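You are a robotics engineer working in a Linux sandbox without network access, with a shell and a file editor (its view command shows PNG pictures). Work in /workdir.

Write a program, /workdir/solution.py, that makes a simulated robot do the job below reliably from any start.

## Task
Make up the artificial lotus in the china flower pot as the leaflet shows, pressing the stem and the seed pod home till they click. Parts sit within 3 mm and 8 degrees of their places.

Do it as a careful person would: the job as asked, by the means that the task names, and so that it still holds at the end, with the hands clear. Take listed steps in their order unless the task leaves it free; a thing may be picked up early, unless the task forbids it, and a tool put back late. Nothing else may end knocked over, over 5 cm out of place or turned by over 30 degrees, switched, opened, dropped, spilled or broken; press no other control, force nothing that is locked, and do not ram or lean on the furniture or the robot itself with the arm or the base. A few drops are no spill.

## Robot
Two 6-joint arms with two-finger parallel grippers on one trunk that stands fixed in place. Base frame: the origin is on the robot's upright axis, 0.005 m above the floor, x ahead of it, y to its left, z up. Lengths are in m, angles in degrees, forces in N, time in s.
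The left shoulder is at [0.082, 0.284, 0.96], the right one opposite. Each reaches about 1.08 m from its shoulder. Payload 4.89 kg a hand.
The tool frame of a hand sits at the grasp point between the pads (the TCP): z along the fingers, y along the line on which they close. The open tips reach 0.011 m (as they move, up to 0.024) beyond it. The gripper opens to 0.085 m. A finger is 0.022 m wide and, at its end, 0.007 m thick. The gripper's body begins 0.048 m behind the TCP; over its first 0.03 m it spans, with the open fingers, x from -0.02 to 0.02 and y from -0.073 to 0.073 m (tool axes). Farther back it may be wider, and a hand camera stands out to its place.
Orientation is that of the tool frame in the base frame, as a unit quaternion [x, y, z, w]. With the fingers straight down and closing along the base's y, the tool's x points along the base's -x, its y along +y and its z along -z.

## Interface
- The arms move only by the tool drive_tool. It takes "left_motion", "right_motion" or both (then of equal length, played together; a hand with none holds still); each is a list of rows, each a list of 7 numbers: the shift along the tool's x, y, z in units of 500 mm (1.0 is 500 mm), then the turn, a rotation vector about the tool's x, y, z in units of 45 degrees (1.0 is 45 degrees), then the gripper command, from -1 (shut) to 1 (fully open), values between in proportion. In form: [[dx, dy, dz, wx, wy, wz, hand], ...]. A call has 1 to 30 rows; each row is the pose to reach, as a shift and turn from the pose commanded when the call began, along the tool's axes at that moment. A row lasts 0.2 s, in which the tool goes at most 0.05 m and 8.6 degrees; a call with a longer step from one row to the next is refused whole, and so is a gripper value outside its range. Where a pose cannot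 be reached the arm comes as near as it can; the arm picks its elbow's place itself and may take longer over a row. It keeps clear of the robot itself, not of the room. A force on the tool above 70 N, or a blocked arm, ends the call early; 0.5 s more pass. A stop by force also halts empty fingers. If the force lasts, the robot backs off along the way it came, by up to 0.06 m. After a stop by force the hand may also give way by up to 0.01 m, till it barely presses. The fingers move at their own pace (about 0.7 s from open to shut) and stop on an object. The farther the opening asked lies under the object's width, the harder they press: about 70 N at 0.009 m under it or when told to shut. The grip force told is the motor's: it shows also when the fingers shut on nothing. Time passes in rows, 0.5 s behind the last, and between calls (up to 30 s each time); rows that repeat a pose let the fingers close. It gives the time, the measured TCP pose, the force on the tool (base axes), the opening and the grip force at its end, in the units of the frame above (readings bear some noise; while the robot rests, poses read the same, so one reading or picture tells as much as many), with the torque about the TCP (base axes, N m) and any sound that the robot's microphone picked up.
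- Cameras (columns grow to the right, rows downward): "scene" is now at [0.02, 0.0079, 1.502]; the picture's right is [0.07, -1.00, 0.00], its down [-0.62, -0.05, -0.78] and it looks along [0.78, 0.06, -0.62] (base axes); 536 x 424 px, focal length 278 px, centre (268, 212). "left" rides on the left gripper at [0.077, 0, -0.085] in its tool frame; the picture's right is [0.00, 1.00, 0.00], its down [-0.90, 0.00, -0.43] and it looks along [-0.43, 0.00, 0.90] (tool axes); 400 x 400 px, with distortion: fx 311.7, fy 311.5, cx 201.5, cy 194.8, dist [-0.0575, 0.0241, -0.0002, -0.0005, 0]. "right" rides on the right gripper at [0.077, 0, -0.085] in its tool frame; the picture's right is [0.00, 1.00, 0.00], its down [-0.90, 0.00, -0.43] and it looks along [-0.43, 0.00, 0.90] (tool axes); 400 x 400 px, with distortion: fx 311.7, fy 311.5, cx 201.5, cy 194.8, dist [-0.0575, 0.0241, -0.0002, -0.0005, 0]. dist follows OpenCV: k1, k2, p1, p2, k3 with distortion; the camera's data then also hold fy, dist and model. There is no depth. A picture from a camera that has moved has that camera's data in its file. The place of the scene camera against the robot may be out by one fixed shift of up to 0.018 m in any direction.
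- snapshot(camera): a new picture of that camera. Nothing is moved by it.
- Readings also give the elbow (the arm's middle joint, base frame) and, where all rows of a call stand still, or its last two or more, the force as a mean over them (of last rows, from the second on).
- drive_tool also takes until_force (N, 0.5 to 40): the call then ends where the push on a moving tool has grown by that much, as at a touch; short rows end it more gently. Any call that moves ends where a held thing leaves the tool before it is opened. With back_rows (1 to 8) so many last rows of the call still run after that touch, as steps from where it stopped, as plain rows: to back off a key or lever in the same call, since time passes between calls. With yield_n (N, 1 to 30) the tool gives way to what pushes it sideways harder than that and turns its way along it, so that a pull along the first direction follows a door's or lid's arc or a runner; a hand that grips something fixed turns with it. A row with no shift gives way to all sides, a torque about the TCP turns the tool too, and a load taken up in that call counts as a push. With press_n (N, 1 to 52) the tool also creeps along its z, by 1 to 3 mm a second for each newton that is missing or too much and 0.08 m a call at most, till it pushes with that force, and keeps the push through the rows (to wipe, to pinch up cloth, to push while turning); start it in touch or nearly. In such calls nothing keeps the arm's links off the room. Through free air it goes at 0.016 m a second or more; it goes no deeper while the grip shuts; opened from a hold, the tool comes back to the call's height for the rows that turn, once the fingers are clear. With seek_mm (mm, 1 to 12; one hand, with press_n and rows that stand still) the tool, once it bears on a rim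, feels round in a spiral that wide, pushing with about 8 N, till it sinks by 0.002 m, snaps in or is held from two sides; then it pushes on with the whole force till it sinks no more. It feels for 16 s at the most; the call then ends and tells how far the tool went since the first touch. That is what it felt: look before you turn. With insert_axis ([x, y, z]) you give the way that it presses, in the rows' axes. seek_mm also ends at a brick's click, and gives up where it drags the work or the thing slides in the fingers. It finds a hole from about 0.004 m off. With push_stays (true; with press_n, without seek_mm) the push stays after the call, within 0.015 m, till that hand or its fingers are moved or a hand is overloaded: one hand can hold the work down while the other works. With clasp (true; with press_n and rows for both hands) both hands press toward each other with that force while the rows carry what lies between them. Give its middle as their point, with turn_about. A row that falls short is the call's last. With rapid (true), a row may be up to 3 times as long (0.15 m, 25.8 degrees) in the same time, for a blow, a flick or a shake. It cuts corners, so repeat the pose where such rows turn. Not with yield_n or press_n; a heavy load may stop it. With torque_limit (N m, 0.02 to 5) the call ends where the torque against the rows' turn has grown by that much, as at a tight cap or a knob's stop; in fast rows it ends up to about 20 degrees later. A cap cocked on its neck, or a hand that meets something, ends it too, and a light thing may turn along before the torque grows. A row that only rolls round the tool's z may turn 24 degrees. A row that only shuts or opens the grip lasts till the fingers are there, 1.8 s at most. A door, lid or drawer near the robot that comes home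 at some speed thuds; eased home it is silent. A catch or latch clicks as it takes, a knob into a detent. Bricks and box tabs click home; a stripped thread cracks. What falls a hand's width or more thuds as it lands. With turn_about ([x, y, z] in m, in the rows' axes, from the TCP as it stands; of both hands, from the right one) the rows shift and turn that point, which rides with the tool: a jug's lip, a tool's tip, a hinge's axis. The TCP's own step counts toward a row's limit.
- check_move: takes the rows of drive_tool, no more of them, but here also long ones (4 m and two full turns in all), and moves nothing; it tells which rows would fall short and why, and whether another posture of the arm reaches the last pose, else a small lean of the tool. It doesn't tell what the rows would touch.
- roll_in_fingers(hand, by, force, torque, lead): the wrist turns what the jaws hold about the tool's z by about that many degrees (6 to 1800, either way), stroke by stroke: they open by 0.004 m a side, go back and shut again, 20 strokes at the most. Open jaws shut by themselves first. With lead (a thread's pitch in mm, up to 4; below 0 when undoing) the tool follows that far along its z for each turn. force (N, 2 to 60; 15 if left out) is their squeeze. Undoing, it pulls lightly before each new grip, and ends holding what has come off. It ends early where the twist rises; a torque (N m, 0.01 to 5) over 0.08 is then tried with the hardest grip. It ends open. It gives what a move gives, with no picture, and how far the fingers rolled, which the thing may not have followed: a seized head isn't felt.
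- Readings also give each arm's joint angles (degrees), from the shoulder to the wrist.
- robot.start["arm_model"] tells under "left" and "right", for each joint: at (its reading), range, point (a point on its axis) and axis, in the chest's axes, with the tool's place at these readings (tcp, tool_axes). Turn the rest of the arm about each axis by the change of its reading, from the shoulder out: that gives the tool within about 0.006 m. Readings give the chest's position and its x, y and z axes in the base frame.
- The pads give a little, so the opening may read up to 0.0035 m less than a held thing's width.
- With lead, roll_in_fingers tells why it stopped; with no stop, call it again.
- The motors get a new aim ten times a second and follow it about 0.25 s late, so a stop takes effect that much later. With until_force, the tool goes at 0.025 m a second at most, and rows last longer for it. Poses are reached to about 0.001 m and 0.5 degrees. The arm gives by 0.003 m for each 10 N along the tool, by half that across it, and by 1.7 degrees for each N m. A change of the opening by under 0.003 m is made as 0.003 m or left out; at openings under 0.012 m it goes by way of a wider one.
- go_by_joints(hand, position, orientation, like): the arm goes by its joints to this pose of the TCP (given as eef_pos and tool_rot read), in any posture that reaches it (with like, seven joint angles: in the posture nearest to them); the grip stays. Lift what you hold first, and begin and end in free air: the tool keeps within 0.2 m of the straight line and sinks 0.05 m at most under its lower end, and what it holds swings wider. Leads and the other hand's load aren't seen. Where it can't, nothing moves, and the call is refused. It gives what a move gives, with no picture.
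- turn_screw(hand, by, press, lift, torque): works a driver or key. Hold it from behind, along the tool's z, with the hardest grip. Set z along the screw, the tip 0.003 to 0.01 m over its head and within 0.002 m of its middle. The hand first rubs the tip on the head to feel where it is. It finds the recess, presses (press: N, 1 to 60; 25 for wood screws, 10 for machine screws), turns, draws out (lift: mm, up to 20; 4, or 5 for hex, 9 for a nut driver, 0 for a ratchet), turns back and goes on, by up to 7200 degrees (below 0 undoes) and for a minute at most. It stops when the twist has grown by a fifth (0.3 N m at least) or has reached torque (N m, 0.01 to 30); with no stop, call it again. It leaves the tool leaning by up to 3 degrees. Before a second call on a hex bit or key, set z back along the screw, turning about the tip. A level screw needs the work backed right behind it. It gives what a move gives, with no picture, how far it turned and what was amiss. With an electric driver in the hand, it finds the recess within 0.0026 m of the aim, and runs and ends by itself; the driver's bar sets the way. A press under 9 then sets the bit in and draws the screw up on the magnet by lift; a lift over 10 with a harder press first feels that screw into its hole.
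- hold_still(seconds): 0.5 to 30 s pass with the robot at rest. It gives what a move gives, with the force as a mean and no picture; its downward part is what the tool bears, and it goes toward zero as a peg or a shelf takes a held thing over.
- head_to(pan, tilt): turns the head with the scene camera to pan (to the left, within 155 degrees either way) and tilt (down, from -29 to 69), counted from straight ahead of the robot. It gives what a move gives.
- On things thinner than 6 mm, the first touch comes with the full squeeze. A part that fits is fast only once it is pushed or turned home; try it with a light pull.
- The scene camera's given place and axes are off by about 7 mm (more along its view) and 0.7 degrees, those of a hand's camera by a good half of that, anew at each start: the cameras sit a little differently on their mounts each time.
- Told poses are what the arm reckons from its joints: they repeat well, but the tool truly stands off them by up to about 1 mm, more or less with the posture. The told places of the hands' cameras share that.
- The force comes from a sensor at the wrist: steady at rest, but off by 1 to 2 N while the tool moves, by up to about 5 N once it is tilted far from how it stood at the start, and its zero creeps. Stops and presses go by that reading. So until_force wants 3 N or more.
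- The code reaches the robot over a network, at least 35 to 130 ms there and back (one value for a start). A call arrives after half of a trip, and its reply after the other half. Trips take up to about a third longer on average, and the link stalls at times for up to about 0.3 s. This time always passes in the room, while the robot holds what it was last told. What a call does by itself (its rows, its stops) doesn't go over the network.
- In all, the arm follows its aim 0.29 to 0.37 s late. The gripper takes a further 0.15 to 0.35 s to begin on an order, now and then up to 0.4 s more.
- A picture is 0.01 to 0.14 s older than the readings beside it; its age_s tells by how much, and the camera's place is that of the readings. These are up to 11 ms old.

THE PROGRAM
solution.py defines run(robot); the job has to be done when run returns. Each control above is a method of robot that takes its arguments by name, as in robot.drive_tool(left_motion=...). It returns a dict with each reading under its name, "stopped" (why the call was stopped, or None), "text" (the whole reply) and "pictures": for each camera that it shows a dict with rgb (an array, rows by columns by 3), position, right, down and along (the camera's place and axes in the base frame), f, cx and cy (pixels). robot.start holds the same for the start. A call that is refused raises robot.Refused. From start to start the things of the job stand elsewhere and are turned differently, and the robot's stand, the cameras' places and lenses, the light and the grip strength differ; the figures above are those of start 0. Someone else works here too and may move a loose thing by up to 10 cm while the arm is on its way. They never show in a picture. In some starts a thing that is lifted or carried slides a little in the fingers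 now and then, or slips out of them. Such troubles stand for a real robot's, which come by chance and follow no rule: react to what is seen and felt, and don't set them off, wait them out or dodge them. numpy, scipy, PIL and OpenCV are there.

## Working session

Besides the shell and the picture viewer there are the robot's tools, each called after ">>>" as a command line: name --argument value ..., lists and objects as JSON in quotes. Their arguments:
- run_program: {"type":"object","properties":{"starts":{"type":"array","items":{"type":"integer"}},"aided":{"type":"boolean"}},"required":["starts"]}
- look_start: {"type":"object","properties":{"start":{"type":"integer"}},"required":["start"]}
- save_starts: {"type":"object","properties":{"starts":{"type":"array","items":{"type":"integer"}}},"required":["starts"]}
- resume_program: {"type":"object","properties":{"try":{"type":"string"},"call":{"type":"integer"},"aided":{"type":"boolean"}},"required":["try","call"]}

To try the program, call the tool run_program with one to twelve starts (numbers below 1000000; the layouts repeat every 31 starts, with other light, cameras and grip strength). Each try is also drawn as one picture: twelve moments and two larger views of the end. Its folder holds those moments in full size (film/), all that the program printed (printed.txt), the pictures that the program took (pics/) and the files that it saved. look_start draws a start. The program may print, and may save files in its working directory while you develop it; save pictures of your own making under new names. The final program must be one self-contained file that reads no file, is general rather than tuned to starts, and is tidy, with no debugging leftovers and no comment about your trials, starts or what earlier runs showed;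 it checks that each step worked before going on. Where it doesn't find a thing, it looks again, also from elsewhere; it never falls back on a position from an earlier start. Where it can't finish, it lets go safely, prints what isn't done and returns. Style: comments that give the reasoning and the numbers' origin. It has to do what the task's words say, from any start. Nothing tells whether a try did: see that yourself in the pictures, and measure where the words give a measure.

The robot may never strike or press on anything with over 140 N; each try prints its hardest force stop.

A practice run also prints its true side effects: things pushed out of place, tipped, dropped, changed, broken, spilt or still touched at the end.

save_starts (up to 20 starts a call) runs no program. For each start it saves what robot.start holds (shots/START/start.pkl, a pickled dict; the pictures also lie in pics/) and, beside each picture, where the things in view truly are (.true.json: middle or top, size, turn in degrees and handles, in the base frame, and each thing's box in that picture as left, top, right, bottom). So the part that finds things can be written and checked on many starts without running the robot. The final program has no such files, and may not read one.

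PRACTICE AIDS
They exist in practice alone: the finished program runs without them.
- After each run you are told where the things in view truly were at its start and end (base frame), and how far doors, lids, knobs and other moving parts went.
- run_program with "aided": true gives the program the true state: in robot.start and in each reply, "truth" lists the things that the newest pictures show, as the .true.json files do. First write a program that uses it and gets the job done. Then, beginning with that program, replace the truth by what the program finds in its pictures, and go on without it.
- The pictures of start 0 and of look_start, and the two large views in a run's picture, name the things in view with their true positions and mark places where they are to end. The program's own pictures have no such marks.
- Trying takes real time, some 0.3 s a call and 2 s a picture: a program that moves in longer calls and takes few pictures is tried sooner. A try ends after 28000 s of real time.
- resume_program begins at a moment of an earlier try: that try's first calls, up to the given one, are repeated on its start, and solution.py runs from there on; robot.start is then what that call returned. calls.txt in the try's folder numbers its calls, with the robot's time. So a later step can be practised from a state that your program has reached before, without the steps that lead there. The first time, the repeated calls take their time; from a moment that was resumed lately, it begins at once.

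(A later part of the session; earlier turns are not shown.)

```bash
cd /workdir && ls && wc -l *.py
```

```text
dev.py
ex1.py
ex2.py
ex3.py
ex4.py
ex5.py
geo.py
kin.py
lib0.py
m_motion.py
m_see.py
m_view.py
mont.py
mounts.pkl
off.py
pics
runs
shots
solution.py
start0
t1.py
t2.py
t3.py
t4.py
t5.py
t6.py
t7.py
t8.py
t9.py
v
   27 dev.py
   24 ex1.py
   27 ex2.py
   25 ex3.py
   13 ex4.py
   49 ex5.py
   31 geo.py
   14 kin.py
   51 lib0.py
  202 m_motion.py
  145 m_see.py
  117 m_view.py
   16 mont.py
   16 off.py
  274 solution.py
   20 t1.py
   20 t2.py
   23 t3.py
    8 t4.py
   42 t5.py
   18 t6.py
   23 t7.py
   10 t8.py
   34 t9.py
 1229 total
```

```bash
cd /workdir && cat m_motion.py
```

```text
import numpy as np
import cv2
from scipy.optimize import least_squares
from scipy.spatial.transform import Rotation

UP = np.array([0.0, 0.0, 1.0])
HANDS = ("left", "right")
SIDE = {"left": -1.0, "right": 1.0}
SHOULDER = np.array([0.06, -0.42, 0.96])
UPPER_ARM, FOREARM, WRIST_SIDE, WRIST_OUT, HAND_LENGTH = 0.425, 0.392, 0.134, 0.1, 0.242
CAMERA = np.array([0.077, 0.0, -0.085])
FULL_OPEN = 0.085
CORNER = np.array([-0.011, 0.0, 0.024])


def flat(angle):
    a = np.radians(angle)
    return np.stack([np.cos(a), np.sin(a), np.zeros_like(a)], -1)


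def wrap(angle, period=360.0):
    return (angle + period / 2) % period - period / 2


def tool_axes(heading, tilt):
    ahead, t = flat(heading), np.radians(tilt)[..., None]
    z, x = np.sin(t) * ahead - np.cos(t) * UP, np.cos(t) * ahead + np.sin(t) * UP
    return np.stack([x, np.cross(z, x), z], -1)


def pose(point, heading, tilt):
    return np.array([*point, heading, tilt], float)


def raised(q, height):
    return q + np.array([0, 0, height, 0, 0])


def tcp_of(q):
    axes = tool_axes(q[..., 3], q[..., 4])
    return q[..., :3] - axes @ CORNER, axes


def finger_length(opening):
    return np.interp(opening, [0.0, 0.02, 0.034, 0.06, 0.085], [0.0245, 0.024, 0.023, 0.019, 0.011])


def dot(a, b):
    return np.sum(a * b, -1)


def arm_shape(hand, q):
    s = SIDE[hand]
    base = SHOULDER * [1, s, 1]
    tcp, axes = tcp_of(q)
    z = axes[..., 2]
    wrist = tcp - HAND_LENGTH * z
    d = wrist - base
    plane = np.degrees(np.arctan2(d[:, 1], d[:, 0]) - s * np.arcsin(np.minimum(WRIST_SIDE / np.hypot(d[:, 0], d[:, 1]), 1)))
    normal = flat(plane + 90)
    out = np.cross(z, normal)
    out /= np.linalg.norm(out, axis=1, keepdims=True)
    knuckle = wrist - WRIST_OUT * out
    cuff = knuckle - WRIST_SIDE * s * normal
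    stretch = np.linalg.norm(cuff - base, axis=1)
    roll = s * np.degrees(np.arctan2(dot(np.cross(-out, axes[..., 0]), z), dot(-out, axes[..., 0])))
    rough = 180 - s * (q[:, 3] - plane)
    roll = rough + wrap(roll - rough)
    line = (cuff - base) / stretch[:, None]
    along = np.minimum((UPPER_ARM ** 2 - FOREARM ** 2 + stretch ** 2) / (2 * stretch), UPPER_ARM)[:, None]
    elbow = base + along * line + np.sqrt(UPPER_ARM ** 2 - along ** 2) * np.cross(line, normal)
    balls = [(tcp + axes @ np.array(c), r) for c, r in (
        ((0, -0.05, -0.06), 0.024), ((0, 0.05, -0.06), 0.024), ((0, 0, -0.06), 0.024), ((0, -0.025, -0.1), 0.04),
        ((0, 0.025, -0.1), 0.04), ((0, 0, -0.14), 0.044), ((0, 0, -0.19), 0.044), ((0, 0, -0.24), 0.046),
        ((0, 0, -0.27), 0.046), (CAMERA, 0.03))]
    balls += [(wrist - k * out, 0.046) for k in (0.05, 0.1, 0.13)]
    balls += [(knuckle - k * s * normal, 0.046) for k in (0.045, 0.09, 0.13, 0.16)]
    balls += [(cuff + k * (elbow - cuff), 0.046 + 0.02 * k) for k in (0.12, 0.24, 0.36, 0.48, 0.6, 0.8, 1.0)]
    return stretch, roll, np.stack([b[0] for b in balls], 1), np.array([b[1] for b in balls])


def post_gap(points, post):
    centre, radius, top = post
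    side = np.linalg.norm(points[..., :2] - centre[:2], axis=-1) - radius
    above = points[..., 2] - top
    return np.where((side > 0) & (above > 0), np.hypot(side, above), np.maximum(side, above))


class Room:
    def __init__(self, centre, facing):
        self.centre, self.facing = np.array(centre, float), facing
        self.posts = []

    def local(self, points):
        return (points - self.centre) @ np.array([flat(self.facing - 90), flat(self.facing), UP]).T

    def leaflet_gap(self, points):
        x, y, z = np.moveaxis(self.local(points), -1, 0)
        return np.max([(0.18 - y) * 0.883 + z * 0.469, z - 0.265, abs(x) - 0.32], 0)

    def judge(self, hand, q):
        q = np.atleast_2d(q)
        stretch, roll, balls, radii = arm_shape(hand, q)
        local = self.local(balls)
        gaps = [local[..., 2], self.leaflet_gap(balls), local[..., 0] + 0.66] + [post_gap(balls, p) for p in self.posts]
        return stretch, roll, (np.min(gaps, 0) - radii).min(1)

    def ease(self, hand, q):
        stretch, roll, gap = self.judge(hand, q)
        return np.min([(0.811 - stretch) / 0.03, (stretch - 0.25) / 0.03, (172 - abs(roll)) / 15, (gap - 0.005) / 0.025], 0)


def between(way, step=0.045, turn=8.0):
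    poses = []
    for a, b in zip(way, way[1:]):
        shift = np.linalg.norm(b[:3] - a[:3])
        swing = np.hypot(*(b[3:] - a[3:]))
        n = max(1, int(np.ceil(max(shift / step, swing / turn))))
        poses += [a + (b - a) * k / n for k in range(1, n + 1)]
    return np.array(poses)


class Arm:
    def __init__(self, robot, hand):
        self.robot, self.hand = robot, hand
        self.read(robot.start)
        self.jaws = self.opening

    def read(self, reply):
        h = self.hand
        self.reply = reply
        self.tcp = np.array(reply[h + "_eef_pos"])
        self.axes = Rotation.from_quat(reply[h + "_tool_rot"]).as_matrix()
        self.force = np.array(reply[h + "_contact_force"])
        self.opening = reply[h + "_opening"]
        self.squeeze = reply[h + "_gripper_force"]
        joints = reply[h + "_joint angles"]
        rough = SIDE[h] * (180 + joints[0] - joints[6])
        heading = rough + wrap(np.degrees(np.arctan2(self.axes[1, 1], self.axes[0, 1])) + 90 - rough)
        tilt = np.degrees(np.arctan2(self.axes[2, 0], -self.axes[2, 2]))
        self.at = pose(self.tcp + self.axes @ CORNER, heading, tilt)
        return reply

    def play(self, poses, **options):
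        grip = float(np.clip(2 * self.jaws / FULL_OPEN - 1, -1, 1))
        poses = np.atleast_2d(poses)
        while len(poses):
            count = min(30, max(1, int(np.sum(np.cumsum(abs(poses[:, 3] - self.at[3]) > 160) == 0))))
            tcp, axes = tcp_of(poses[:count])
            shift = (tcp - self.tcp) @ self.axes / 0.5
            turn = Rotation.from_matrix(self.axes.T @ axes).as_rotvec(degrees=True) / 45
            rows = np.c_[shift, turn, np.full(count, grip)].tolist()
            self.read(self.robot.drive_tool(**{self.hand + "_motion": rows}, **options))
            if self.reply["stopped"]:
                break
            poses = poses[count:]
        return self.reply["stopped"]

    def move(self, *way, step=0.045, rest=0, **options):
        return self.play(np.vstack([between([self.at, *way], step)] + [way[-1]] * rest), **options)

    def settle(self, q):
        for _ in range(3):
            if np.linalg.norm(self.at[:3] - q[:3]) < 0.00025:
                break
            self.move(q, rest=1)

    def set_jaws(self, opening):
        self.jaws = opening
        grip = float(np.clip(2 * self.jaws / FULL_OPEN - 1, -1, 1))
        self.read(self.robot.drive_tool(**{self.hand + "_motion": [[0, 0, 0, 0, 0, 0, grip]] * 3}))


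def park_pose(room, hand, heading):
    s = SIDE[hand]
    point = SHOULDER * [1, s, 0] + 0.45 * flat(room.facing) + 0.1 * s * flat(room.facing + 90)
    return pose(point + UP * (room.centre[2] + 0.3), heading, 0)


def find_way(room, hand, start, goal, radius=0.03, hang=0.0):
    base = SHOULDER * [1, SIDE[hand], 1]
    ways = [[start, goal]]
    for back in (0.0, 0.04, 0.1, 0.2):
        for top in (max(start[2], goal[2]), room.centre[2] + 0.27 + hang, room.centre[2] + 0.33 + hang):
            vias = []
            for q in (start, goal):
                via = q.copy()
                via[:2] += back * (base - q[:3])[:2] / np.linalg.norm((base - q[:3])[:2])
                via[2] = max(top, q[2])
                vias.append(via)
            ways += [[start, vias[0], goal], [start, vias[1], goal], [start, *vias, goal],
                     [start, vias[0], park_pose(room, hand, start[3]), park_pose(room, hand, goal[3]), vias[1], goal]]
    best, best_score = None, -np.inf
    for way in ways:
        q = np.vstack([start, between(way, 0.015, 5.0)])
        low = q[:, :3] - UP * hang
        gap = np.min([room.leaflet_gap(low) - radius] + [post_gap(low, (c, r + radius, t)) for c, r, t in room.posts], 0)
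        ease = np.minimum(room.ease(hand, q), gap / 0.025)
        score = min(ease.min(), 0.6, ease[0] - 0.02, ease[-1] - 0.02) - 1e-4 * len(q)
        if score > best_score:
            best, best_score = way, score
    return best[1:], best_score
```

```bash
cd /workdir && cat m_view.py m_see.py
```

```text
class View:
    def __init__(self, picture, mount=None, cast=(0.0, 0.0), hand=None):
        self.picture, self.rgb = picture, picture["rgb"].astype(np.float32)
        self.mount = np.zeros(7) if mount is None else mount
        self.told_axes = Rotation.from_matrix(np.array([picture[k] for k in ("right", "down", "along")]).T).as_matrix()
        self.middle = np.array([picture["cx"], picture["cy"]])
        self.dist = np.array(picture.get("dist", np.zeros(5)), float)
        red, green, blue = cv2.split(np.log(cv2.GaussianBlur(self.rgb, (0, 0), 0.7) + 10))
        self.tone = cv2.merge([red - green - np.float32(cast[0]), blue - green - np.float32(cast[1]), (red + green + blue) / 5])
        self.clear = np.zeros(green.shape, np.uint8)
        self.clear[3:-3, 3:-3] = 1
        if hand:
            self.hide_hand(*hand)

    def hide_hand(self, tcp, axes, opening):
        pad, tip = opening / 2 - 0.0008, finger_length(opening)
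        finger = [(0.012, pad, tip), (0.012, pad + 0.011, tip), (0.012, pad, tip - 0.038), (0.016, pad + 0.024, tip - 0.036),
                  (0.02, pad + 0.036, tip - 0.045), (0.02, pad, tip - 0.042), (0.02, 0.08, -0.055), (0.02, 0.004, -0.07)]
        for side in (-1, 1):
            for corners in (finger, [(0.02, 0, -0.046), (0.02, 0.04, -0.046), (0.02, 0, -0.07)]):
                hull = np.array([(k * x, side * y, z) for x, y, z in corners for k in (-1, 1)])
                cv2.fillConvexPoly(self.clear, cv2.convexHull(np.round(self.project(tcp + hull @ axes.T)).astype(np.int32)), 0)

    @property
    def position(self):
        return self.picture["position"] + self.told_axes @ self.mount[:3]

    @property
    def axes(self):
        return self.told_axes @ cv2.Rodrigues(self.mount[3:6])[0]

    @property
    def focal(self):
        return np.array([self.picture["f"], self.picture.get("fy", self.picture["f"])]) * (1 + self.mount[6])

    def project(self, points):
        c = (points - self.position) @ self.axes
        depth = np.maximum(c[..., 2], 1e-3)
        x, y = c[..., 0] / depth, c[..., 1] / depth
        k1, k2, p1, p2, k3 = self.dist
        r2 = np.minimum(x * x + y * y, 2.0)
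        gain = 1 + r2 * (k1 + r2 * (k2 + r2 * k3))
        return self.middle + self.focal * np.stack([x * gain + 2 * p1 * x * y + p2 * (r2 + 2 * x * x),
                                                    y * gain + 2 * p2 * x * y + p1 * (r2 + 2 * y * y)], -1)

    def rays(self, pixels):
        plain = ((np.asarray(pixels, float) - self.middle) / self.focal).reshape(-1, 1, 2)
        plain = cv2.undistortPoints(plain, np.eye(3), self.dist).reshape(-1, 2)
        return np.c_[plain, np.ones(len(plain))] @ self.axes.T

    def on_level(self, pixels, z):
        rays = self.rays(pixels)
        return self.position + rays * ((z - self.position[2]) / rays[:, 2:])

    def sample(self, pixels, image=None):
        pixels = pixels.astype(np.float32)
        return cv2.remap(self.rgb if image is None else image, pixels[..., 0], pixels[..., 1], cv2.INTER_LINEAR,
                         borderMode=cv2.BORDER_REPLICATE)

    def plan(self, centre, half, cell, image=None):
        return self.sample(self.project(level_grid(centre, half, cell)), image)


def level_grid(centre, half, cell):
    steps = np.arange(-round(half / cell), round(half / cell) + 1) * cell
    x, y = np.meshgrid(steps, steps)
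    return centre + np.stack([x, y, np.zeros_like(x)], -1)


def peak(scores):
    row, col = np.unravel_index(np.argmax(scores[1:-1, 1:-1]), np.subtract(scores.shape, 2))
    near = scores[row:row + 3, col:col + 3]
    shift = [np.clip((c - a) / (2 * max(2 * b - a - c, 1e-9)), -1, 1) for a, b, c in (near[1], near[:, 1])]
    return np.array([col + 1 + shift[0], row + 1 + shift[1]]), near[1, 1]


def calibrate(views, gravel, fsig=0.01):
    mount, cell, half, patch = views[0].mount, 0.0004, 0.07, 19
    spots = np.array([r * flat(a) for r, n in ((0.019, 6), (0.031, 12)) for a in np.arange(n) * 360 / n])
    cells = np.round((spots[:, :2] + half) / cell).astype(int)
    spots[:, :2] = cells * cell - half
    gravel = gravel.copy()

    def texture(view):
        grey = np.log(view.plan(gravel, half, cell).sum(-1) + 20)
        return cv2.GaussianBlur(grey, (0, 0), 1.0) - cv2.GaussianBlur(grey, (0, 0), 10)

    for _ in range(4):
        plans = [texture(v) for v in views]
        mid, core = round(half / cell), 70
        found = []
        for view, plan in zip(views, plans):
            place, _ = peak(cv2.matchTemplate(plan, plans[0][mid - core:mid + core + 1, mid - core:mid + core + 1], cv2.TM_CCOEFF_NORMED))
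            rough = np.clip(np.round(place + core - mid).astype(int), -65, 65)
            points, good = [], []
            for spot, (x, y) in zip(spots, cells):
                u, v = rough + (x, y)
                place, score = peak(cv2.matchTemplate(plan[v - patch - 8:v + patch + 9, u - patch - 8:u + patch + 9],
                                                      plans[0][y - patch:y + patch + 1, x - patch:x + patch + 1], cv2.TM_CCOEFF_NORMED))
                points.append(gravel + spot + np.append(rough + place - 8, 0) * cell)
                good.append(score > 0.75)
            found.append((view.project(np.array(points)), np.array(good)))

        def misfit(x):
            mount[:] = x[:7]
            points = views[0].on_level(found[0][0], x[7])
            errors = [(v.project(points) - pixels)[good] for v, (pixels, good) in zip(views[1:], found[1:]) if good.sum() > 8]
            errors = [((e - 0.85 * e.mean(0)) / 0.15).ravel() for e in errors]
            return np.concatenate(errors + [x[:7] / [0.01, 0.01, 0.015, 0.02, 0.02, 0.02, fsig]])

        middle = views[0].project(gravel)
        fit = least_squares(misfit, np.append(mount, gravel[2]), loss="soft_l1", x_scale=0.001)
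        mount[:] = fit.x[:7]
        gravel = views[0].on_level(middle, fit.x[7])[0]
    return gravel, np.sqrt(np.mean(fit.fun ** 2)), [int(g.sum()) for _, g in found]


GREEN, YELLOW, PINK, RED, WHITE, STONE = (-0.44, -0.58), (0.11, -0.82), (0.37, 0.2), (0.64, 0.24), (0.04, -0.02), (-0.03, -0.2)


class Shape:
    def __init__(self, name, fold=1, petal=(), circles=(), drums=(), colours=()):
        self.name, self.fold, self.period = name, fold, 360.0 / fold
        self.drums = drums
        points, tangents = [np.zeros((0, 3))], [np.zeros((0, 3))]
        turns = [Rotation.from_euler("z", k * self.period, degrees=True) for k in range(fold)]
        for a, b in zip(np.array(petal, float), np.array(petal[1:], float)):
            piece = a + np.array([[0.25], [0.75]]) * (b - a)
            for turn in turns:
                for mirror in ([1, 1, 1], [1, -1, 1]):
                    points.append(turn.apply(piece * mirror))
                    tangents.append(turn.apply([(b - a) * mirror] * 2))
        for offset, radius, z, count in circles:
            around = np.arange(count) * 360.0 / count
            for turn in turns if offset else turns[:1]:
                points.append(turn.apply([offset, 0, z]) + radius * flat(around))
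                tangents.append(flat(around + 90))
        self.points, self.tangents = np.vstack(points) / 1000, np.vstack(tangents)
        self.tangents /= np.linalg.norm(self.tangents, axis=1, keepdims=True)
        self.colours = [((radius * flat(np.arange(count) * 360.0 / count + start) + z * UP) / 1000, colour)
                        for radius, z, count, start, colour in colours]

    def edges(self, eye):
        points, tangents = [self.points], [self.tangents]
        toward, distance = np.degrees(np.arctan2(eye[1], eye[0])), np.hypot(eye[0], eye[1]) * 1000
        for radius, low, high, shows in self.drums:
            graze = np.degrees(np.arccos(min(radius / max(distance, 1e-6), 1)))
            around = np.arange(-172.5, 180, 15)
            for word, z, pick in (("top", high, abs(around) >= graze), ("foot", low, abs(around) < graze)):
                if word in shows:
                    points.append((radius * flat(toward + around[pick]) + z * UP) / 1000)
                    tangents.append(flat(toward + around[pick] + 90))
            if "sides" in shows and graze > 60:
                heights = np.arange(low + 1, high, 2.5)[:, None] * UP
                for side in (-graze, graze):
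                    points.append((radius * flat(np.float64(toward + side)) + heights) / 1000)
                    tangents.append(np.tile(UP, (len(heights), 1)))
        return np.vstack(points), np.vstack(tangents)


def stance(place):
    return cv2.Rodrigues(np.radians([place[4], place[5], 0.0]))[0] @ cv2.Rodrigues(np.radians([0.0, 0.0, place[3]]))[0]


def find_edges(view, shape, place, reach):
    axes = stance(place)
    own, tangents = shape.edges((view.position - place[:3]) @ axes)
    points = place[:3] + own @ axes.T
    pixels = view.project(points)
    along = view.project(points + 1e-4 * tangents @ axes.T) - pixels
    along /= np.linalg.norm(along, axis=1, keepdims=True) + 1e-12
    normal = along[:, ::-1] * [1, -1]
    steps = np.arange(-reach - 1.5, reach + 1.6, 0.5)
    line = pixels[:, None] + steps[:, None] * normal[:, None]
    tone = np.mean([view.sample(line + k * along[:, None], view.tone) for k in (-1, 0, 1)], 0)
    clear = view.sample(line, view.clear) > 0
    slope = np.linalg.norm(tone[:, 4:] - tone[:, :-4], axis=2)
    a, b, c = slope[:, :-2], slope[:, 1:-1], slope[:, 2:]
    steps = steps[3:-3]
    merit = np.where((b >= a) & (b > c) & (b > 0.05) & clear[:, 2:-4] & clear[:, 4:-2], b * np.exp(-(steps / reach) ** 2), 0)
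    rows, best = np.arange(len(own)), merit.argmax(1)
    a, b, c = a[rows, best], b[rows, best], c[rows, best]
    offset = steps[best] + 0.25 * (c - a) / np.maximum(2 * b - a - c, 1e-6)
    seen = clear[:, clear.shape[1] // 2]
    found = seen & (merit[rows, best] > 0)
    return own[found], (pixels + offset[:, None] * normal)[found], normal[found], seen.sum()


def fit_shape(views, shape, guess, leeway, reaches=(6, 4, 2.5, 2)):
    place, leeway = np.array(guess, float), np.array(leeway, float)
    free = leeway > 0
    for reach in reaches:
        edges = [find_edges(view, shape, place, reach) for view in views]

        def misfit(x):
            place[free] = guess[free] + x * leeway[free]
            axes = stance(place)
            return np.concatenate([dot(view.project(place[:3] + own @ axes.T) - pixels, normal)
                                   for view, (own, pixels, normal, _) in zip(views, edges)] + [0.5 * x])

        fit = least_squares(misfit, (place - guess)[free] / leeway[free], loss="cauchy", f_scale=reach / 4, max_nfev=15)
        errors = misfit(fit.x)[:-free.sum()]
    return place, np.sum(abs(errors) < 0.9) / max(sum(e[3] for e in edges), 30)


def likeness(tone, colour):
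    spread = 0.13 + 0.25 * np.hypot(*colour)
    return np.exp(-np.sum((tone[..., :2] - np.float32(colour)) ** 2, -1) / np.float32(spread ** 2))


def spot(view, shape, centre, half, cell, count=3):
    toward = view.position - centre
    points, tangents = shape.edges(np.array([0.0, 0.0, toward[2]]))
    size = np.hypot(points[:, 0], points[:, 1]).max()
    inner = round(half / cell)
    rim = int(size / cell) + 2
    layers, pitch = {}, 4 * cell

    def layer(z):
        level = round(z / pitch)
        if level not in layers:
            pixels = view.project(level_grid(centre + UP * level * pitch, (inner + rim) * cell, cell))
            blur = max(0.4 * cell * view.focal[0] / np.linalg.norm(toward), 0.3)
            tone, clear = view.sample(pixels, cv2.GaussianBlur(view.tone, (0, 0), blur)), view.sample(pixels, view.clear).astype(np.float32)
            gy, gx = np.gradient(tone, axis=(0, 1))
            xx, yy, xy = (cv2.GaussianBlur(dot(a, b) * clear, (0, 0), 0.8) for a, b in ((gx, gx), (gy, gy), (gx, gy)))
            power = clear / (xx + yy + 0.035 ** 2)
            layers[level] = np.stack([(xx - yy) * power, 2 * xy * power, clear]), tone, {}
        return layers[level]

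    def window(image, point):
        x, y = rim + np.round(point[:2] / cell).astype(int)
        return image[..., y:y + 2 * inner + 1, x:x + 2 * inner + 1]

    turns = np.linspace(0, shape.period, 1 if shape.fold == 1 else max(6, int(np.radians(shape.period) * size / (2.5 * cell))), endpoint=False)
    scores = []
    for turn in turns:
        axes = stance([0, 0, 0, turn, 0, 0])
        outline, seen = 0.0, 0.0
        for point, (tx, ty, _) in zip(points @ axes.T, tangents @ axes.T):
            field = window(layer(point[2])[0], point)
            outline = outline + (field[0] * float(ty * ty - tx * tx) - field[1] * float(2 * tx * ty)) / float(tx * tx + ty * ty)
            seen = seen + field[2]
        score = outline / np.maximum(seen, 0.6 * len(points))
        for probes, colour in shape.colours:
            match, seen = 0.25, 0.5
            for point in probes @ axes.T:
                field, tone, likes = layer(point[2])
                if colour not in likes:
                    likes[colour] = likeness(tone, colour) * field[2]
                match, seen = match + window(likes[colour], point), seen + window(field[2], point)
            score = score * np.minimum(0.3 + 1.4 * match / seen, 1)
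        scores.append(score)
    best, which = np.max(scores, 0), np.argmax(scores, 0)
    places = []
    for _ in range(count):
        y, x = np.unravel_index(best.argmax(), best.shape)
        places.append((np.array([*(centre + np.array([x - inner, y - inner, 0]) * cell), turns[which[y, x]], 0, 0]), float(best[y, x])))
        cv2.circle(best, (int(x), int(y)), 6, -1, -1)
    return places
```

```bash
cd /workdir && cat dev.py ex5.py off.py mont.py; ls runs
```

```text
import pickle
SHOTS=[]; TRUTH={}
def note_truth(r):
    t=r.get('truth')
    if t:
        if isinstance(t,dict): t=t.get('things',t)
        for x in t: TRUTH[x['name']]=x
def snap(arm,name):
    r=arm.robot.snapshot(camera=arm.hand); note_truth(r)
    pic=dict(r['pictures'][arm.hand]); pic.update(name=name,hand=arm.hand,tool=(arm.tcp,arm.axes),opening=arm.opening,truth=dict(TRUTH),at=arm.at)
    SHOTS.append(pic); return pic
def go(room,arm,q,**kw):
    way,sc=find_way(room,arm.hand,arm.at,q,**kw)
    st=arm.move(*way,rest=1)
    e=np.linalg.norm(arm.at[:3]-q[:3])
    if sc<0.1 or st or e>0.002: print('go',len(way),round(sc,2),st,round(e,4))
def view_pose(target,heading,tilt,dist):
    axes=tool_axes(heading,tilt); d=axes@(CORNER-CAMERA); d/=np.linalg.norm(d)
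    return pose(target-d*dist+axes@(CORNER-CAMERA),heading,tilt)
def extra(arm):
    return [l for l in arm.reply['text'].split('\n') if not l.startswith(('left_','right_','chest','head','time','left joints','right joints'))]
def run(robot):
    np.set_printoptions(precision=4,suppress=True,linewidth=150)
    note_truth(robot.start)
    try: main(robot)
    finally: pickle.dump(SHOTS,open('shots.pkl','wb'))
def main(robot):
    T=dict(TRUTH); pot=T['china flower pot']; f=pot['yaw']+90; z0=pot['foot_top_z'][0]
    O=np.array([*pot['centre'][:2],z0]); room=Room(O+0.02*flat(f),f); ex,ey=flat(f-90),flat(f)
    def P(n,h): return np.array([*TRUTH[n]['centre'][:2],z0+h])
    room.posts=[(O,0.055,z0+0.075),(P('lotus stem',0),0.01,z0+0.172)]
    arms={h:Arm(robot,h) for h in HANDS}
    for h,a in arms.items(): go(room,a,park_pose(room,h,f+SIDE[h]*70))
    def say(m,n=None):
        t=''
        if n: snap(a,m); t=TRUTH[n]; t=(np.array(t['centre'])-O,t['yaw']-pot['yaw'],t['tilt'],round(t['foot_top_z'][0]-z0,3))
        print(m,a.at[:3]-O,a.force,a.opening,a.squeeze,(a.reply['stopped'] or '')[:60],[x for x in extra(a) if x!=a.reply['stopped']],t)
    a=arms['left']; hd=f-40; n='lotus stem'
    off=-0.006*flat(hd)
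    a.jaws=0.04; go(room,a,pose(O+off+UP*0.12,hd,15)); say('socket',n)
    go(room,a,pose(P(n,0.2)+off,hd,15)); say('stem hover',n)
    q=pose(P(n,0.118)+off,hd,15); a.move(q,step=0.02,rest=1); a.settle(q); a.set_jaws(0); say('stem grip',n)
    a.move(raised(q,0.04),step=0.008); say('stem lift',n)
    a.move(raised(q,0.1),pose(O+off+UP*0.218,hd,15)); q=pose(O+off+UP*0.194,hd,15); a.move(q,rest=1); a.settle(q); say('stem over',n)
    for k in range(8):
        a.move(raised(q,-0.006*(k+1)),step=0.002,rest=1); say('down')
        if a.force[2]>50: break
    say('stem home',n)
    a.move(raised(a.at,a.force[2]*0.0003),step=0.003,rest=1); say('relax')
    a.set_jaws(0.04); say('open',n); a.move(pose(O+off+UP*0.25,hd,15)); say('stem top',n)
    room.posts=[(O,0.055,z0+0.075),(O,0.01,z0+0.217)]
    for n,h,od,zc,seat,c,turn in (('leaf collar','left',0.0215,0.003,0.11,0,-8),('lotus calyx','left',0.017,0.006,0.16,0.0037,0),('large petal ring','right',0.016,0.0065,0.172,0,24.5),
                                ('middle petal ring','right',0.016,0.008,0.184,0.0026,0),('small petal ring','right',0.016,0.0095,0.196,0,15),('lotus seed pod','right',0.026,0.014,0.208,0,0)):
        if h!=a.hand: go(room,a,park_pose(room,a.hand,a.at[3])); a=arms[h]
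        hd=f+SIDE[h]*(35 if n[1]!='e' else 82); ti=38 if 'pod' not in n else 20
        if 'pod' in n: hd=f+85
        off=-0.002*flat(hd) if 'pod' not in n else -0.006*flat(hd)
        a.jaws=0.06
        go(room,a,pose(O+UP*0.245,hd+turn,10)); snap(a,'top10')
        go(room,a,pose(O+UP*0.245,hd+turn,38)); snap(a,'top38')
        go(room,a,pose(P(n,0.07)+off,hd,ti)); say(n+' hover',n)
        q=pose(P(n,zc)-c*ex+off,hd,ti); a.jaws=od+0.006
        a.move(raised(q,0.02),rest=2); a.settle(raised(q,0.02)); a.move(q,step=0.002,until_force=3); say('at'); a.set_jaws(od-0.004); say('grip',n)
        a.move(raised(q,0.03),step=0.006); say('lift',n)
        off=Rotation.from_euler('z',turn,degrees=True).apply(off)
        q=pose(O+off+UP*(0.223+zc),hd+turn,ti); go(room,a,raised(q,0.025),radius=0.08,hang=0.012); a.move(q,rest=1); a.settle(q); say('over',n)
        a.move(pose(O+off+UP*(seat+zc-0.004),hd+turn,ti),step=0.002,until_force=4); say('down',n)
        if 'pod' in n:
            for k in range(8):
                a.move(raised(a.at,-0.003),step=0.001,rest=1); say('down')
                if a.force[2]>40: break
            a.move(raised(a.at,a.force[2]*0.0003),step=0.003,rest=1); say('relax')
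        a.set_jaws(od+0.004); say('open',n); a.move(raised(q,0.03),step=0.015); say('away',n)
        room.posts=[(O,0.08,z0+0.217)]
    go(room,a,park_pose(room,a.hand,a.at[3]))
import pickle,sys
from mont import montage
for _f in ('m_motion.py','m_view.py','m_see.py'):
    try: exec(compile(open(_f).read(),_f,'exec'))
    except FileNotFoundError: pass
np.set_printoptions(precision=2,suppress=True,linewidth=170)
def load(run): return pickle.load(open(f'runs/{run}/shots.pkl','rb'))
def mk(p,m,cast=(0,0)): return View(p,m,cast,(*p['tool'],p['opening']))
def draw(v,shape,place,sc=2,crop=None):
    im=cv2.resize(np.clip(v.rgb*1.2,0,255).astype(np.uint8),None,fx=sc,fy=sc,interpolation=cv2.INTER_CUBIC)
    cs,_=cv2.findContours(cv2.resize(v.clear,None,fx=sc,fy=sc),cv2.RETR_LIST,cv2.CHAIN_APPROX_NONE); cv2.drawContours(im,cs,-1,(0,100,255),1)
    ax=stance(place); own,_=shape.edges((v.position-place[:3])@ax)
    for u in v.project(place[:3]+own@ax.T): cv2.circle(im,tuple(int(x) for x in np.round(np.clip((u+.5)*sc-.5,-9999,9999))),1,(0,255,255),-1)
    if crop:
        c=np.clip(np.round(v.project(place[:3]+own.mean(0)@ax.T)),crop,400-crop).astype(int); im=im[int((c[1]-crop)*sc):int((c[1]+crop)*sc),int((c[0]-crop)*sc):int((c[0]+crop)*sc)]
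    return im
import sys,pickle,numpy as np,cv2
def montage(ims,cols,out,scale=1):
    ims=[cv2.resize(i,None,fx=scale,fy=scale,interpolation=cv2.INTER_CUBIC if scale>=1 else cv2.INTER_AREA) for i in ims]
    h=max(i.shape[0] for i in ims); w=max(i.shape[1] for i in ims); rows=-(-len(ims)//cols)
    W=np.zeros((h*rows,w*cols,3),np.uint8)
    for k,i in enumerate(ims): W[k//cols*h:k//cols*h+i.shape[0],k%cols*w:k%cols*w+i.shape[1]]=i
    cv2.imwrite(out,W[...,::-1])
if __name__=='__main__':
    S=pickle.load(open(sys.argv[1]+'/shots.pkl','rb'))
    idx=eval(sys.argv[2]); cols=int(sys.argv[3]); sc=float(sys.argv[4])
    ims=[]
    for i in idx:
        if i>=len(S): continue
        im=np.ascontiguousarray(S[i]['rgb'][::-1,::-1] if S[i]['hand']!='scene' else S[i]['rgb']).copy()
        cv2.putText(im,f"{i} {S[i]['name']}",(2,12),0,0.4,(255,255,0),1); ims.append(im)
    print(len(S)); montage(ims,cols,'v/a.png',sc)
003_start8
004_start0
005_start18
006_start18
007_start18
008_start0
008_start1
008_start14
008_start18
008_start19
008_start24
009_start19
010_start22
```

```bash
cd /workdir && ls runs/010_start22 && cat runs/010_start22/printed.txt | cut -c1-220 | head -120; python3 mont.py runs/010_start22 'range(0,36)' 6 0.62
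```

```text
calls.txt
film
film.png
pics
printed.txt
shots.pkl
solution.py
socket [-0.0043  0.0043  0.1198] [-1.   0.4 -0.4] 0.04 0.0  [] (array([0.116, 0.207, 0.088]), 0.0, 0, 0.005)
stem hover [0.1114 0.2118 0.1995] [-0.7  0.8 -0.7] 0.04 0.0  [] (array([0.116, 0.207, 0.088]), 0.0, 0, 0.005)
stem grip [0.1119 0.2112 0.118 ] [-0.8 -0.4  0.2] 0.0068 60.1  [] (array([0.116, 0.207, 0.089]), 0.0, 0, 0.005)
stem lift [0.1118 0.2111 0.1584] [-1.1  0.7 -0.4] 0.0068 59.3  [] (array([0.116, 0.207, 0.129]), 0.0, 0, 0.045)
stem over [-0.0039  0.0044  0.1934] [-0.4 -0.4 -0.4] 0.0068 59.9  [] (array([0.   , 0.   , 0.164]), -3.0, 1, 0.08)
down [-0.0041  0.0049  0.1882] [-1.8  0.8 -0.2] 0.0068 60.1  [] 
down [-0.0042  0.0039  0.1819] [-1.9 -0.2  0.3] 0.0068 60.0  [] 
down [-0.0045  0.0044  0.1759] [-1.3 -0.7 -0.7] 0.0068 59.6  [] 
down [-0.0038  0.004   0.17  ] [-0.1  0.1 -0.6] 0.0068 60.1  [] 
down [-0.0037  0.0048  0.1643] [-0.7 -1.9 -0.2] 0.0068 59.8  [] 
down [-0.004   0.0046  0.164 ] [-1.5 -0.3 10. ] 0.0068 60.0  [] 
down [-0.0042  0.0039  0.1632] [-5.   1.1 29.6] 0.0068 60.1  ['heard: snap'] 
down [-0.0041  0.0043  0.1631] [-8.8  1.1 59.4] 0.0068 59.9  [] 
stem home [-0.0041  0.0043  0.1631] [-8.8  1.1 59.4] 0.0068 59.9  [] (array([0.   , 0.   , 0.134]), -2.0, 0, 0.05)
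relax [-0.0039  0.004   0.1631] [-5.1  0.2 29.4] 0.0068 60.3  [] 
open [-0.0041  0.0042  0.1631] [-1.1 -0.3  0.1] 0.04 0.0  [] (array([0.   , 0.   , 0.134]), -2.0, 0, 0.05)
stem top [-0.0032  0.0038  0.2337] [-0.9 -0.1 -0.3] 0.04 0.0  [] (array([0.   , 0.   , 0.134]), -2.0, 0, 0.05)
leaf collar hover [-0.0222  0.2765  0.0701] [-0.6  1.  -1.4] 0.06 0.1  [] (array([-0.022,  0.274,  0.01 ]), 8.0, 0, 0.0)
at [-0.0216  0.2754  0.003 ] [-1.6  1.1 -0.8] 0.028 0.1  [] 
grip [-0.0216  0.2754  0.0029] [-1.5  0.7 -1. ] 0.02 16.8  [] (array([-0.021,  0.274,  0.01 ]), 8.0, 0, 0.0)
lift [-0.022   0.2761  0.0325] [-0.9  0.8 -1.7] 0.02 16.4  [] (array([-0.022,  0.275,  0.039]), 8.0, 1, 0.028)
over [-0.0003  0.0021  0.2261] [-0.9  1.6 -1.1] 0.02 16.8  [] (array([0.   , 0.001, 0.233]), 0.0, 0, 0.223)
down [0.0005 0.0023 0.1631] [-0.9  1.7 -0.5] 0.02 16.6 stopped in row 5 (left hand): the force on the tool changed  [] (array([0.   , 0.001, 0.17 ]), 0.0, 0, 0.16)
open [0.0004 0.0023 0.163 ] [-1.1  1.5 -0.9] 0.0252 0.0  [] (array([ 0.   , -0.001,  0.12 ]), -3.0, 0, 0.11)
away [0.0004 0.0016 0.2558] [-0.7  0.7 -0.8] 0.0252 0.0  [] (array([ 0.   , -0.001,  0.12 ]), -3.0, 0, 0.11)
go 2 -0.44 None 0.0005
lotus calyx hover [0.1159 0.093  0.0699] [-1.8  0.7 -0.4] 0.06 0.0  [] (array([0.117, 0.092, 0.006]), 0.0, 0, 0.0)
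at [0.1157 0.0971 0.0065] [-1.7  0.5  0.4] 0.0232 0.0  [] 
grip [0.1157 0.0971 0.0066] [-1.8 -0.2  0.7] 0.016 16.8  [] (array([0.117, 0.092, 0.006]), 0.0, 0, 0.0)
lift [0.1155 0.0976 0.0356] [-1.8  0.6 -0.8] 0.016 17.1  [] (array([0.117, 0.093, 0.035]), 0.0, 0, 0.029)
go 2 -0.37 None 0.0017
over [-0.0012  0.0006  0.2286] [-2.   1.6 -0.5] 0.016 16.5  [] (array([ 0.   , -0.004,  0.228]), 0.0, 0, 0.222)
down [-0.0013  0.0015  0.1667] [-1.9  0.6  0.8] 0.016 17.0 stopped in row 4 (left hand): the force on the tool changed  [] (array([ 0.   , -0.003,  0.166]), 0.0, 0, 0.16)
open [-0.0013  0.0014  0.1667] [-2.   0.8  0.1] 0.0208 0.0  [] (array([ 0.   , -0.003,  0.166]), 0.0, 0, 0.16)
away [-0.0018  0.0013  0.2593] [-1.9  0.6 -0.6] 0.0208 0.2  [] (array([ 0.   , -0.003,  0.166]), 0.0, 0, 0.16)
go 1 0.6 None 0.0025
go 2 0.6 None 0.0022
large petal ring hover [ 0.0296 -0.2672  0.0715] [ 1.1  1.  -0.5] 0.0604 0.1  [] (array([ 0.033, -0.266,  0.011]), 0.0, 0, 0.0)
at [ 0.0307 -0.2664  0.007 ] [ 1.2  1.3 -0.1] 0.0224 0.0  [] 
grip [ 0.0306 -0.2663  0.0069] [1.2 1.1 0.2] 0.016 23.2  [] (array([ 0.032, -0.266,  0.011]), 0.0, 0, 0.0)
lift [ 0.0317 -0.2672  0.0359] [ 1.2  1.7 -0.9] 0.016 23.9  [] (array([ 0.033, -0.267,  0.04 ]), 0.0, 0, 0.029)
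over [-0.002  -0.0016  0.23  ] [ 0.9  1.4 -1. ] 0.016 23.0  [] (array([-0.001, -0.001,  0.234]), 24.0, 0, 0.223)
down [-0.0015 -0.0017  0.1789] [ 0.8  1.4 -0.1] 0.016 23.3 stopped in row 28 (right hand): the force on the tool change [] (array([ 0.   , -0.001,  0.183]), 24.0, 0, 0.172)
open [-0.0014 -0.0017  0.1789] [ 0.9  1.4 -0.3] 0.02 0.0  [] (array([ 0.   , -0.001,  0.183]), 25.0, 0, 0.172)
away [-0.0009 -0.0018  0.2597] [ 1.   1.  -1.2] 0.02 0.0  [] (array([ 0.   , -0.001,  0.183]), 25.0, 0, 0.172)
go 1 -0.07 None 0.0009
go 1 -0.09 None 0.0005
go 2 -0.1 None 0.0007
middle petal ring hover [-0.0744 -0.1465  0.0699] [ 1.1  1.6 -0.3] 0.06 0.0  [] (array([-0.073, -0.145,  0.016]), 0.0, 0, 0.0)
at [-0.0742 -0.1432  0.0079] [1.  0.9 0.3] 0.022 0.0  [] 
grip [-0.0742 -0.1433  0.0079] [1.5 1.2 0.1] 0.0156 23.1  [] (array([-0.072, -0.145,  0.016]), 0.0, 0, -0.001)
lift [-0.0747 -0.1435  0.0379] [ 0.8  1.4 -1.1] 0.0156 23.2  [] (array([-0.073, -0.146,  0.046]), 0.0, 0, 0.03)
go 2 -0.09 None 0.0009
over [-0.0013 -0.0012  0.2309] [ 1.4  1.3 -0.4] 0.0156 23.0  [] (array([ 0.001, -0.003,  0.239]), 0.0, 0, 0.223)
down [-0.002  -0.0009  0.1916] [0.8 1.  0.1] 0.0156 23.7 stopped in row 22 (right hand): the force on the tool change [] (array([ 0.   , -0.003,  0.2  ]), 0.0, 0, 0.184)
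open [-0.002   0.      0.1915] [ 1.3  1.3 -0.3] 0.0196 0.1  [] (array([ 0.   , -0.003,  0.2  ]), 1.0, 0, 0.184)
away [-0.0021 -0.0011  0.2611] [ 1.3  1.  -0.8] 0.0196 0.1  [] (array([ 0.   , -0.003,  0.2  ]), 1.0, 0, 0.184)
go 1 -0.09 None 0.0009
go 2 -0.17 None 0.0012
small petal ring hover [ 0.0939 -0.1229  0.0695] [1.  1.3 0. ] 0.0596 0.1  [] (array([ 0.096, -0.123,  0.017]), 0.0, 0, 0.0)
at [ 0.0937 -0.124   0.0097] [0.6 1.3 0.9] 0.0216 0.1  [] 
grip [ 0.0937 -0.124   0.0096] [1.2 1.5 0. ] 0.0148 17.3  [] (array([ 0.096, -0.124,  0.017]), 0.0, 0, 0.0)
lift [ 0.0941 -0.1238  0.039 ] [ 1.   1.4 -1. ] 0.0148 17.1  [] (array([ 0.096, -0.124,  0.047]), 0.0, 1, 0.029)
go 2 -0.2 None 0.0011
over [-0.0012 -0.0014  0.2325] [ 1.   1.3 -0.8] 0.0148 17.0  [] (array([ 0.001, -0.001,  0.24 ]), 16.0, 1, 0.222)
down [-0.0015 -0.0017  0.2054] [0.8 1.2 0.6] 0.0148 16.1 stopped in row 16 (right hand): the force on the tool change [] (array([ 0.   , -0.001,  0.213]), 16.0, 0, 0.195)
open [-0.0016 -0.0017  0.2054] [ 0.5  1.4 -0.3] 0.0196 0.1  [] (array([ 0.   , -0.001,  0.213]), 16.0, 0, 0.196)
away [-0.0019 -0.0019  0.2625] [ 1.4  1.4 -1.2] 0.0196 0.2  [] (array([ 0.   , -0.001,  0.213]), 16.0, 0, 0.196)
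go 2 -1.12 None 0.0008
lotus seed pod hover [-0.0456  0.1308  0.0699] [0.5 0.7 0. ] 0.0596 0.1  [] (array([-0.044,  0.136,  0.014]), 0.0, 0, 0.0)
at [-0.0455  0.1302  0.0197] [ 0.8  0.9 -0.4] 0.0316 0.1 stopped in row 9 (right hand): the force on the tool changed [] 
grip [-0.0454  0.1304  0.0206] [ 0.7  0.6 -0.2] 0.0244 16.5  [] (array([-0.044,  0.136,  0.014]), 0.0, 0, 0.0)
lift [-0.0451  0.1294  0.0434] [ 0.7  0.8 -1. ] 0.0244 16.1  [] (array([-0.043,  0.135,  0.037]), 0.0, 0, 0.023)
go 2 -1.13 None 0.0006
over [-0.001  -0.006   0.2373] [ 0.5  1.  -0.8] 0.0244 16.1  [] (array([ 0.   , -0.001,  0.231]), 0.0, 0, 0.217)
down [-0.0011 -0.0064  0.2302] [0.4 1.1 0.6] 0.0244 16.4 stopped in row 7 (right hand): the force on the tool changed [] (array([ 0.   , -0.001,  0.224]), 0.0, 0, 0.21)
down [-0.0011 -0.0058  0.2301] [0.1 1.  5.6] 0.0244 16.3  [] 
down [-0.0009 -0.0058  0.23  ] [-0.1  0.6 10.8] 0.0244 16.3  [] 
down [-0.0008 -0.0058  0.23  ] [-1.1  0.3 16.3] 0.0244 16.6  [] 
down [-0.001  -0.0058  0.2299] [-0.4  0.1 21.3] 0.0244 16.1  [] 
down [-0.0005 -0.0057  0.2298] [-1.1  0.1 26.4] 0.0244 17.1  [] 
down [-0.0009 -0.0057  0.2289] [-1.6  0.1 28.1] 0.0244 17.0  ['heard: snap'] 
down [-0.0008 -0.0056  0.2288] [-1.9 -0.5 33.4] 0.0244 16.7  [] 
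down [-0.0008 -0.0055  0.2286] [-1.4 -0.4 39. ] 0.0244 16.5  [] 
relax [-0.0009 -0.0054  0.2286] [ 0.4  0.2 18.9] 0.0244 16.9  [] 
open [ 0.0002 -0.0056  0.2288] [ 1.   0.6 -0.2] 0.0304 0.0  [] (array([0.   , 0.   , 0.222]), 0.0, 0, 0.208)
away [-0.0022 -0.0053  0.2559] [ 0.3  0.4 -1.2] 0.0304 0.1  [] (array([0.   , 0.   , 0.222]), 0.0, 0, 0.208)
go 1 0.6 None 0.0022
62
```

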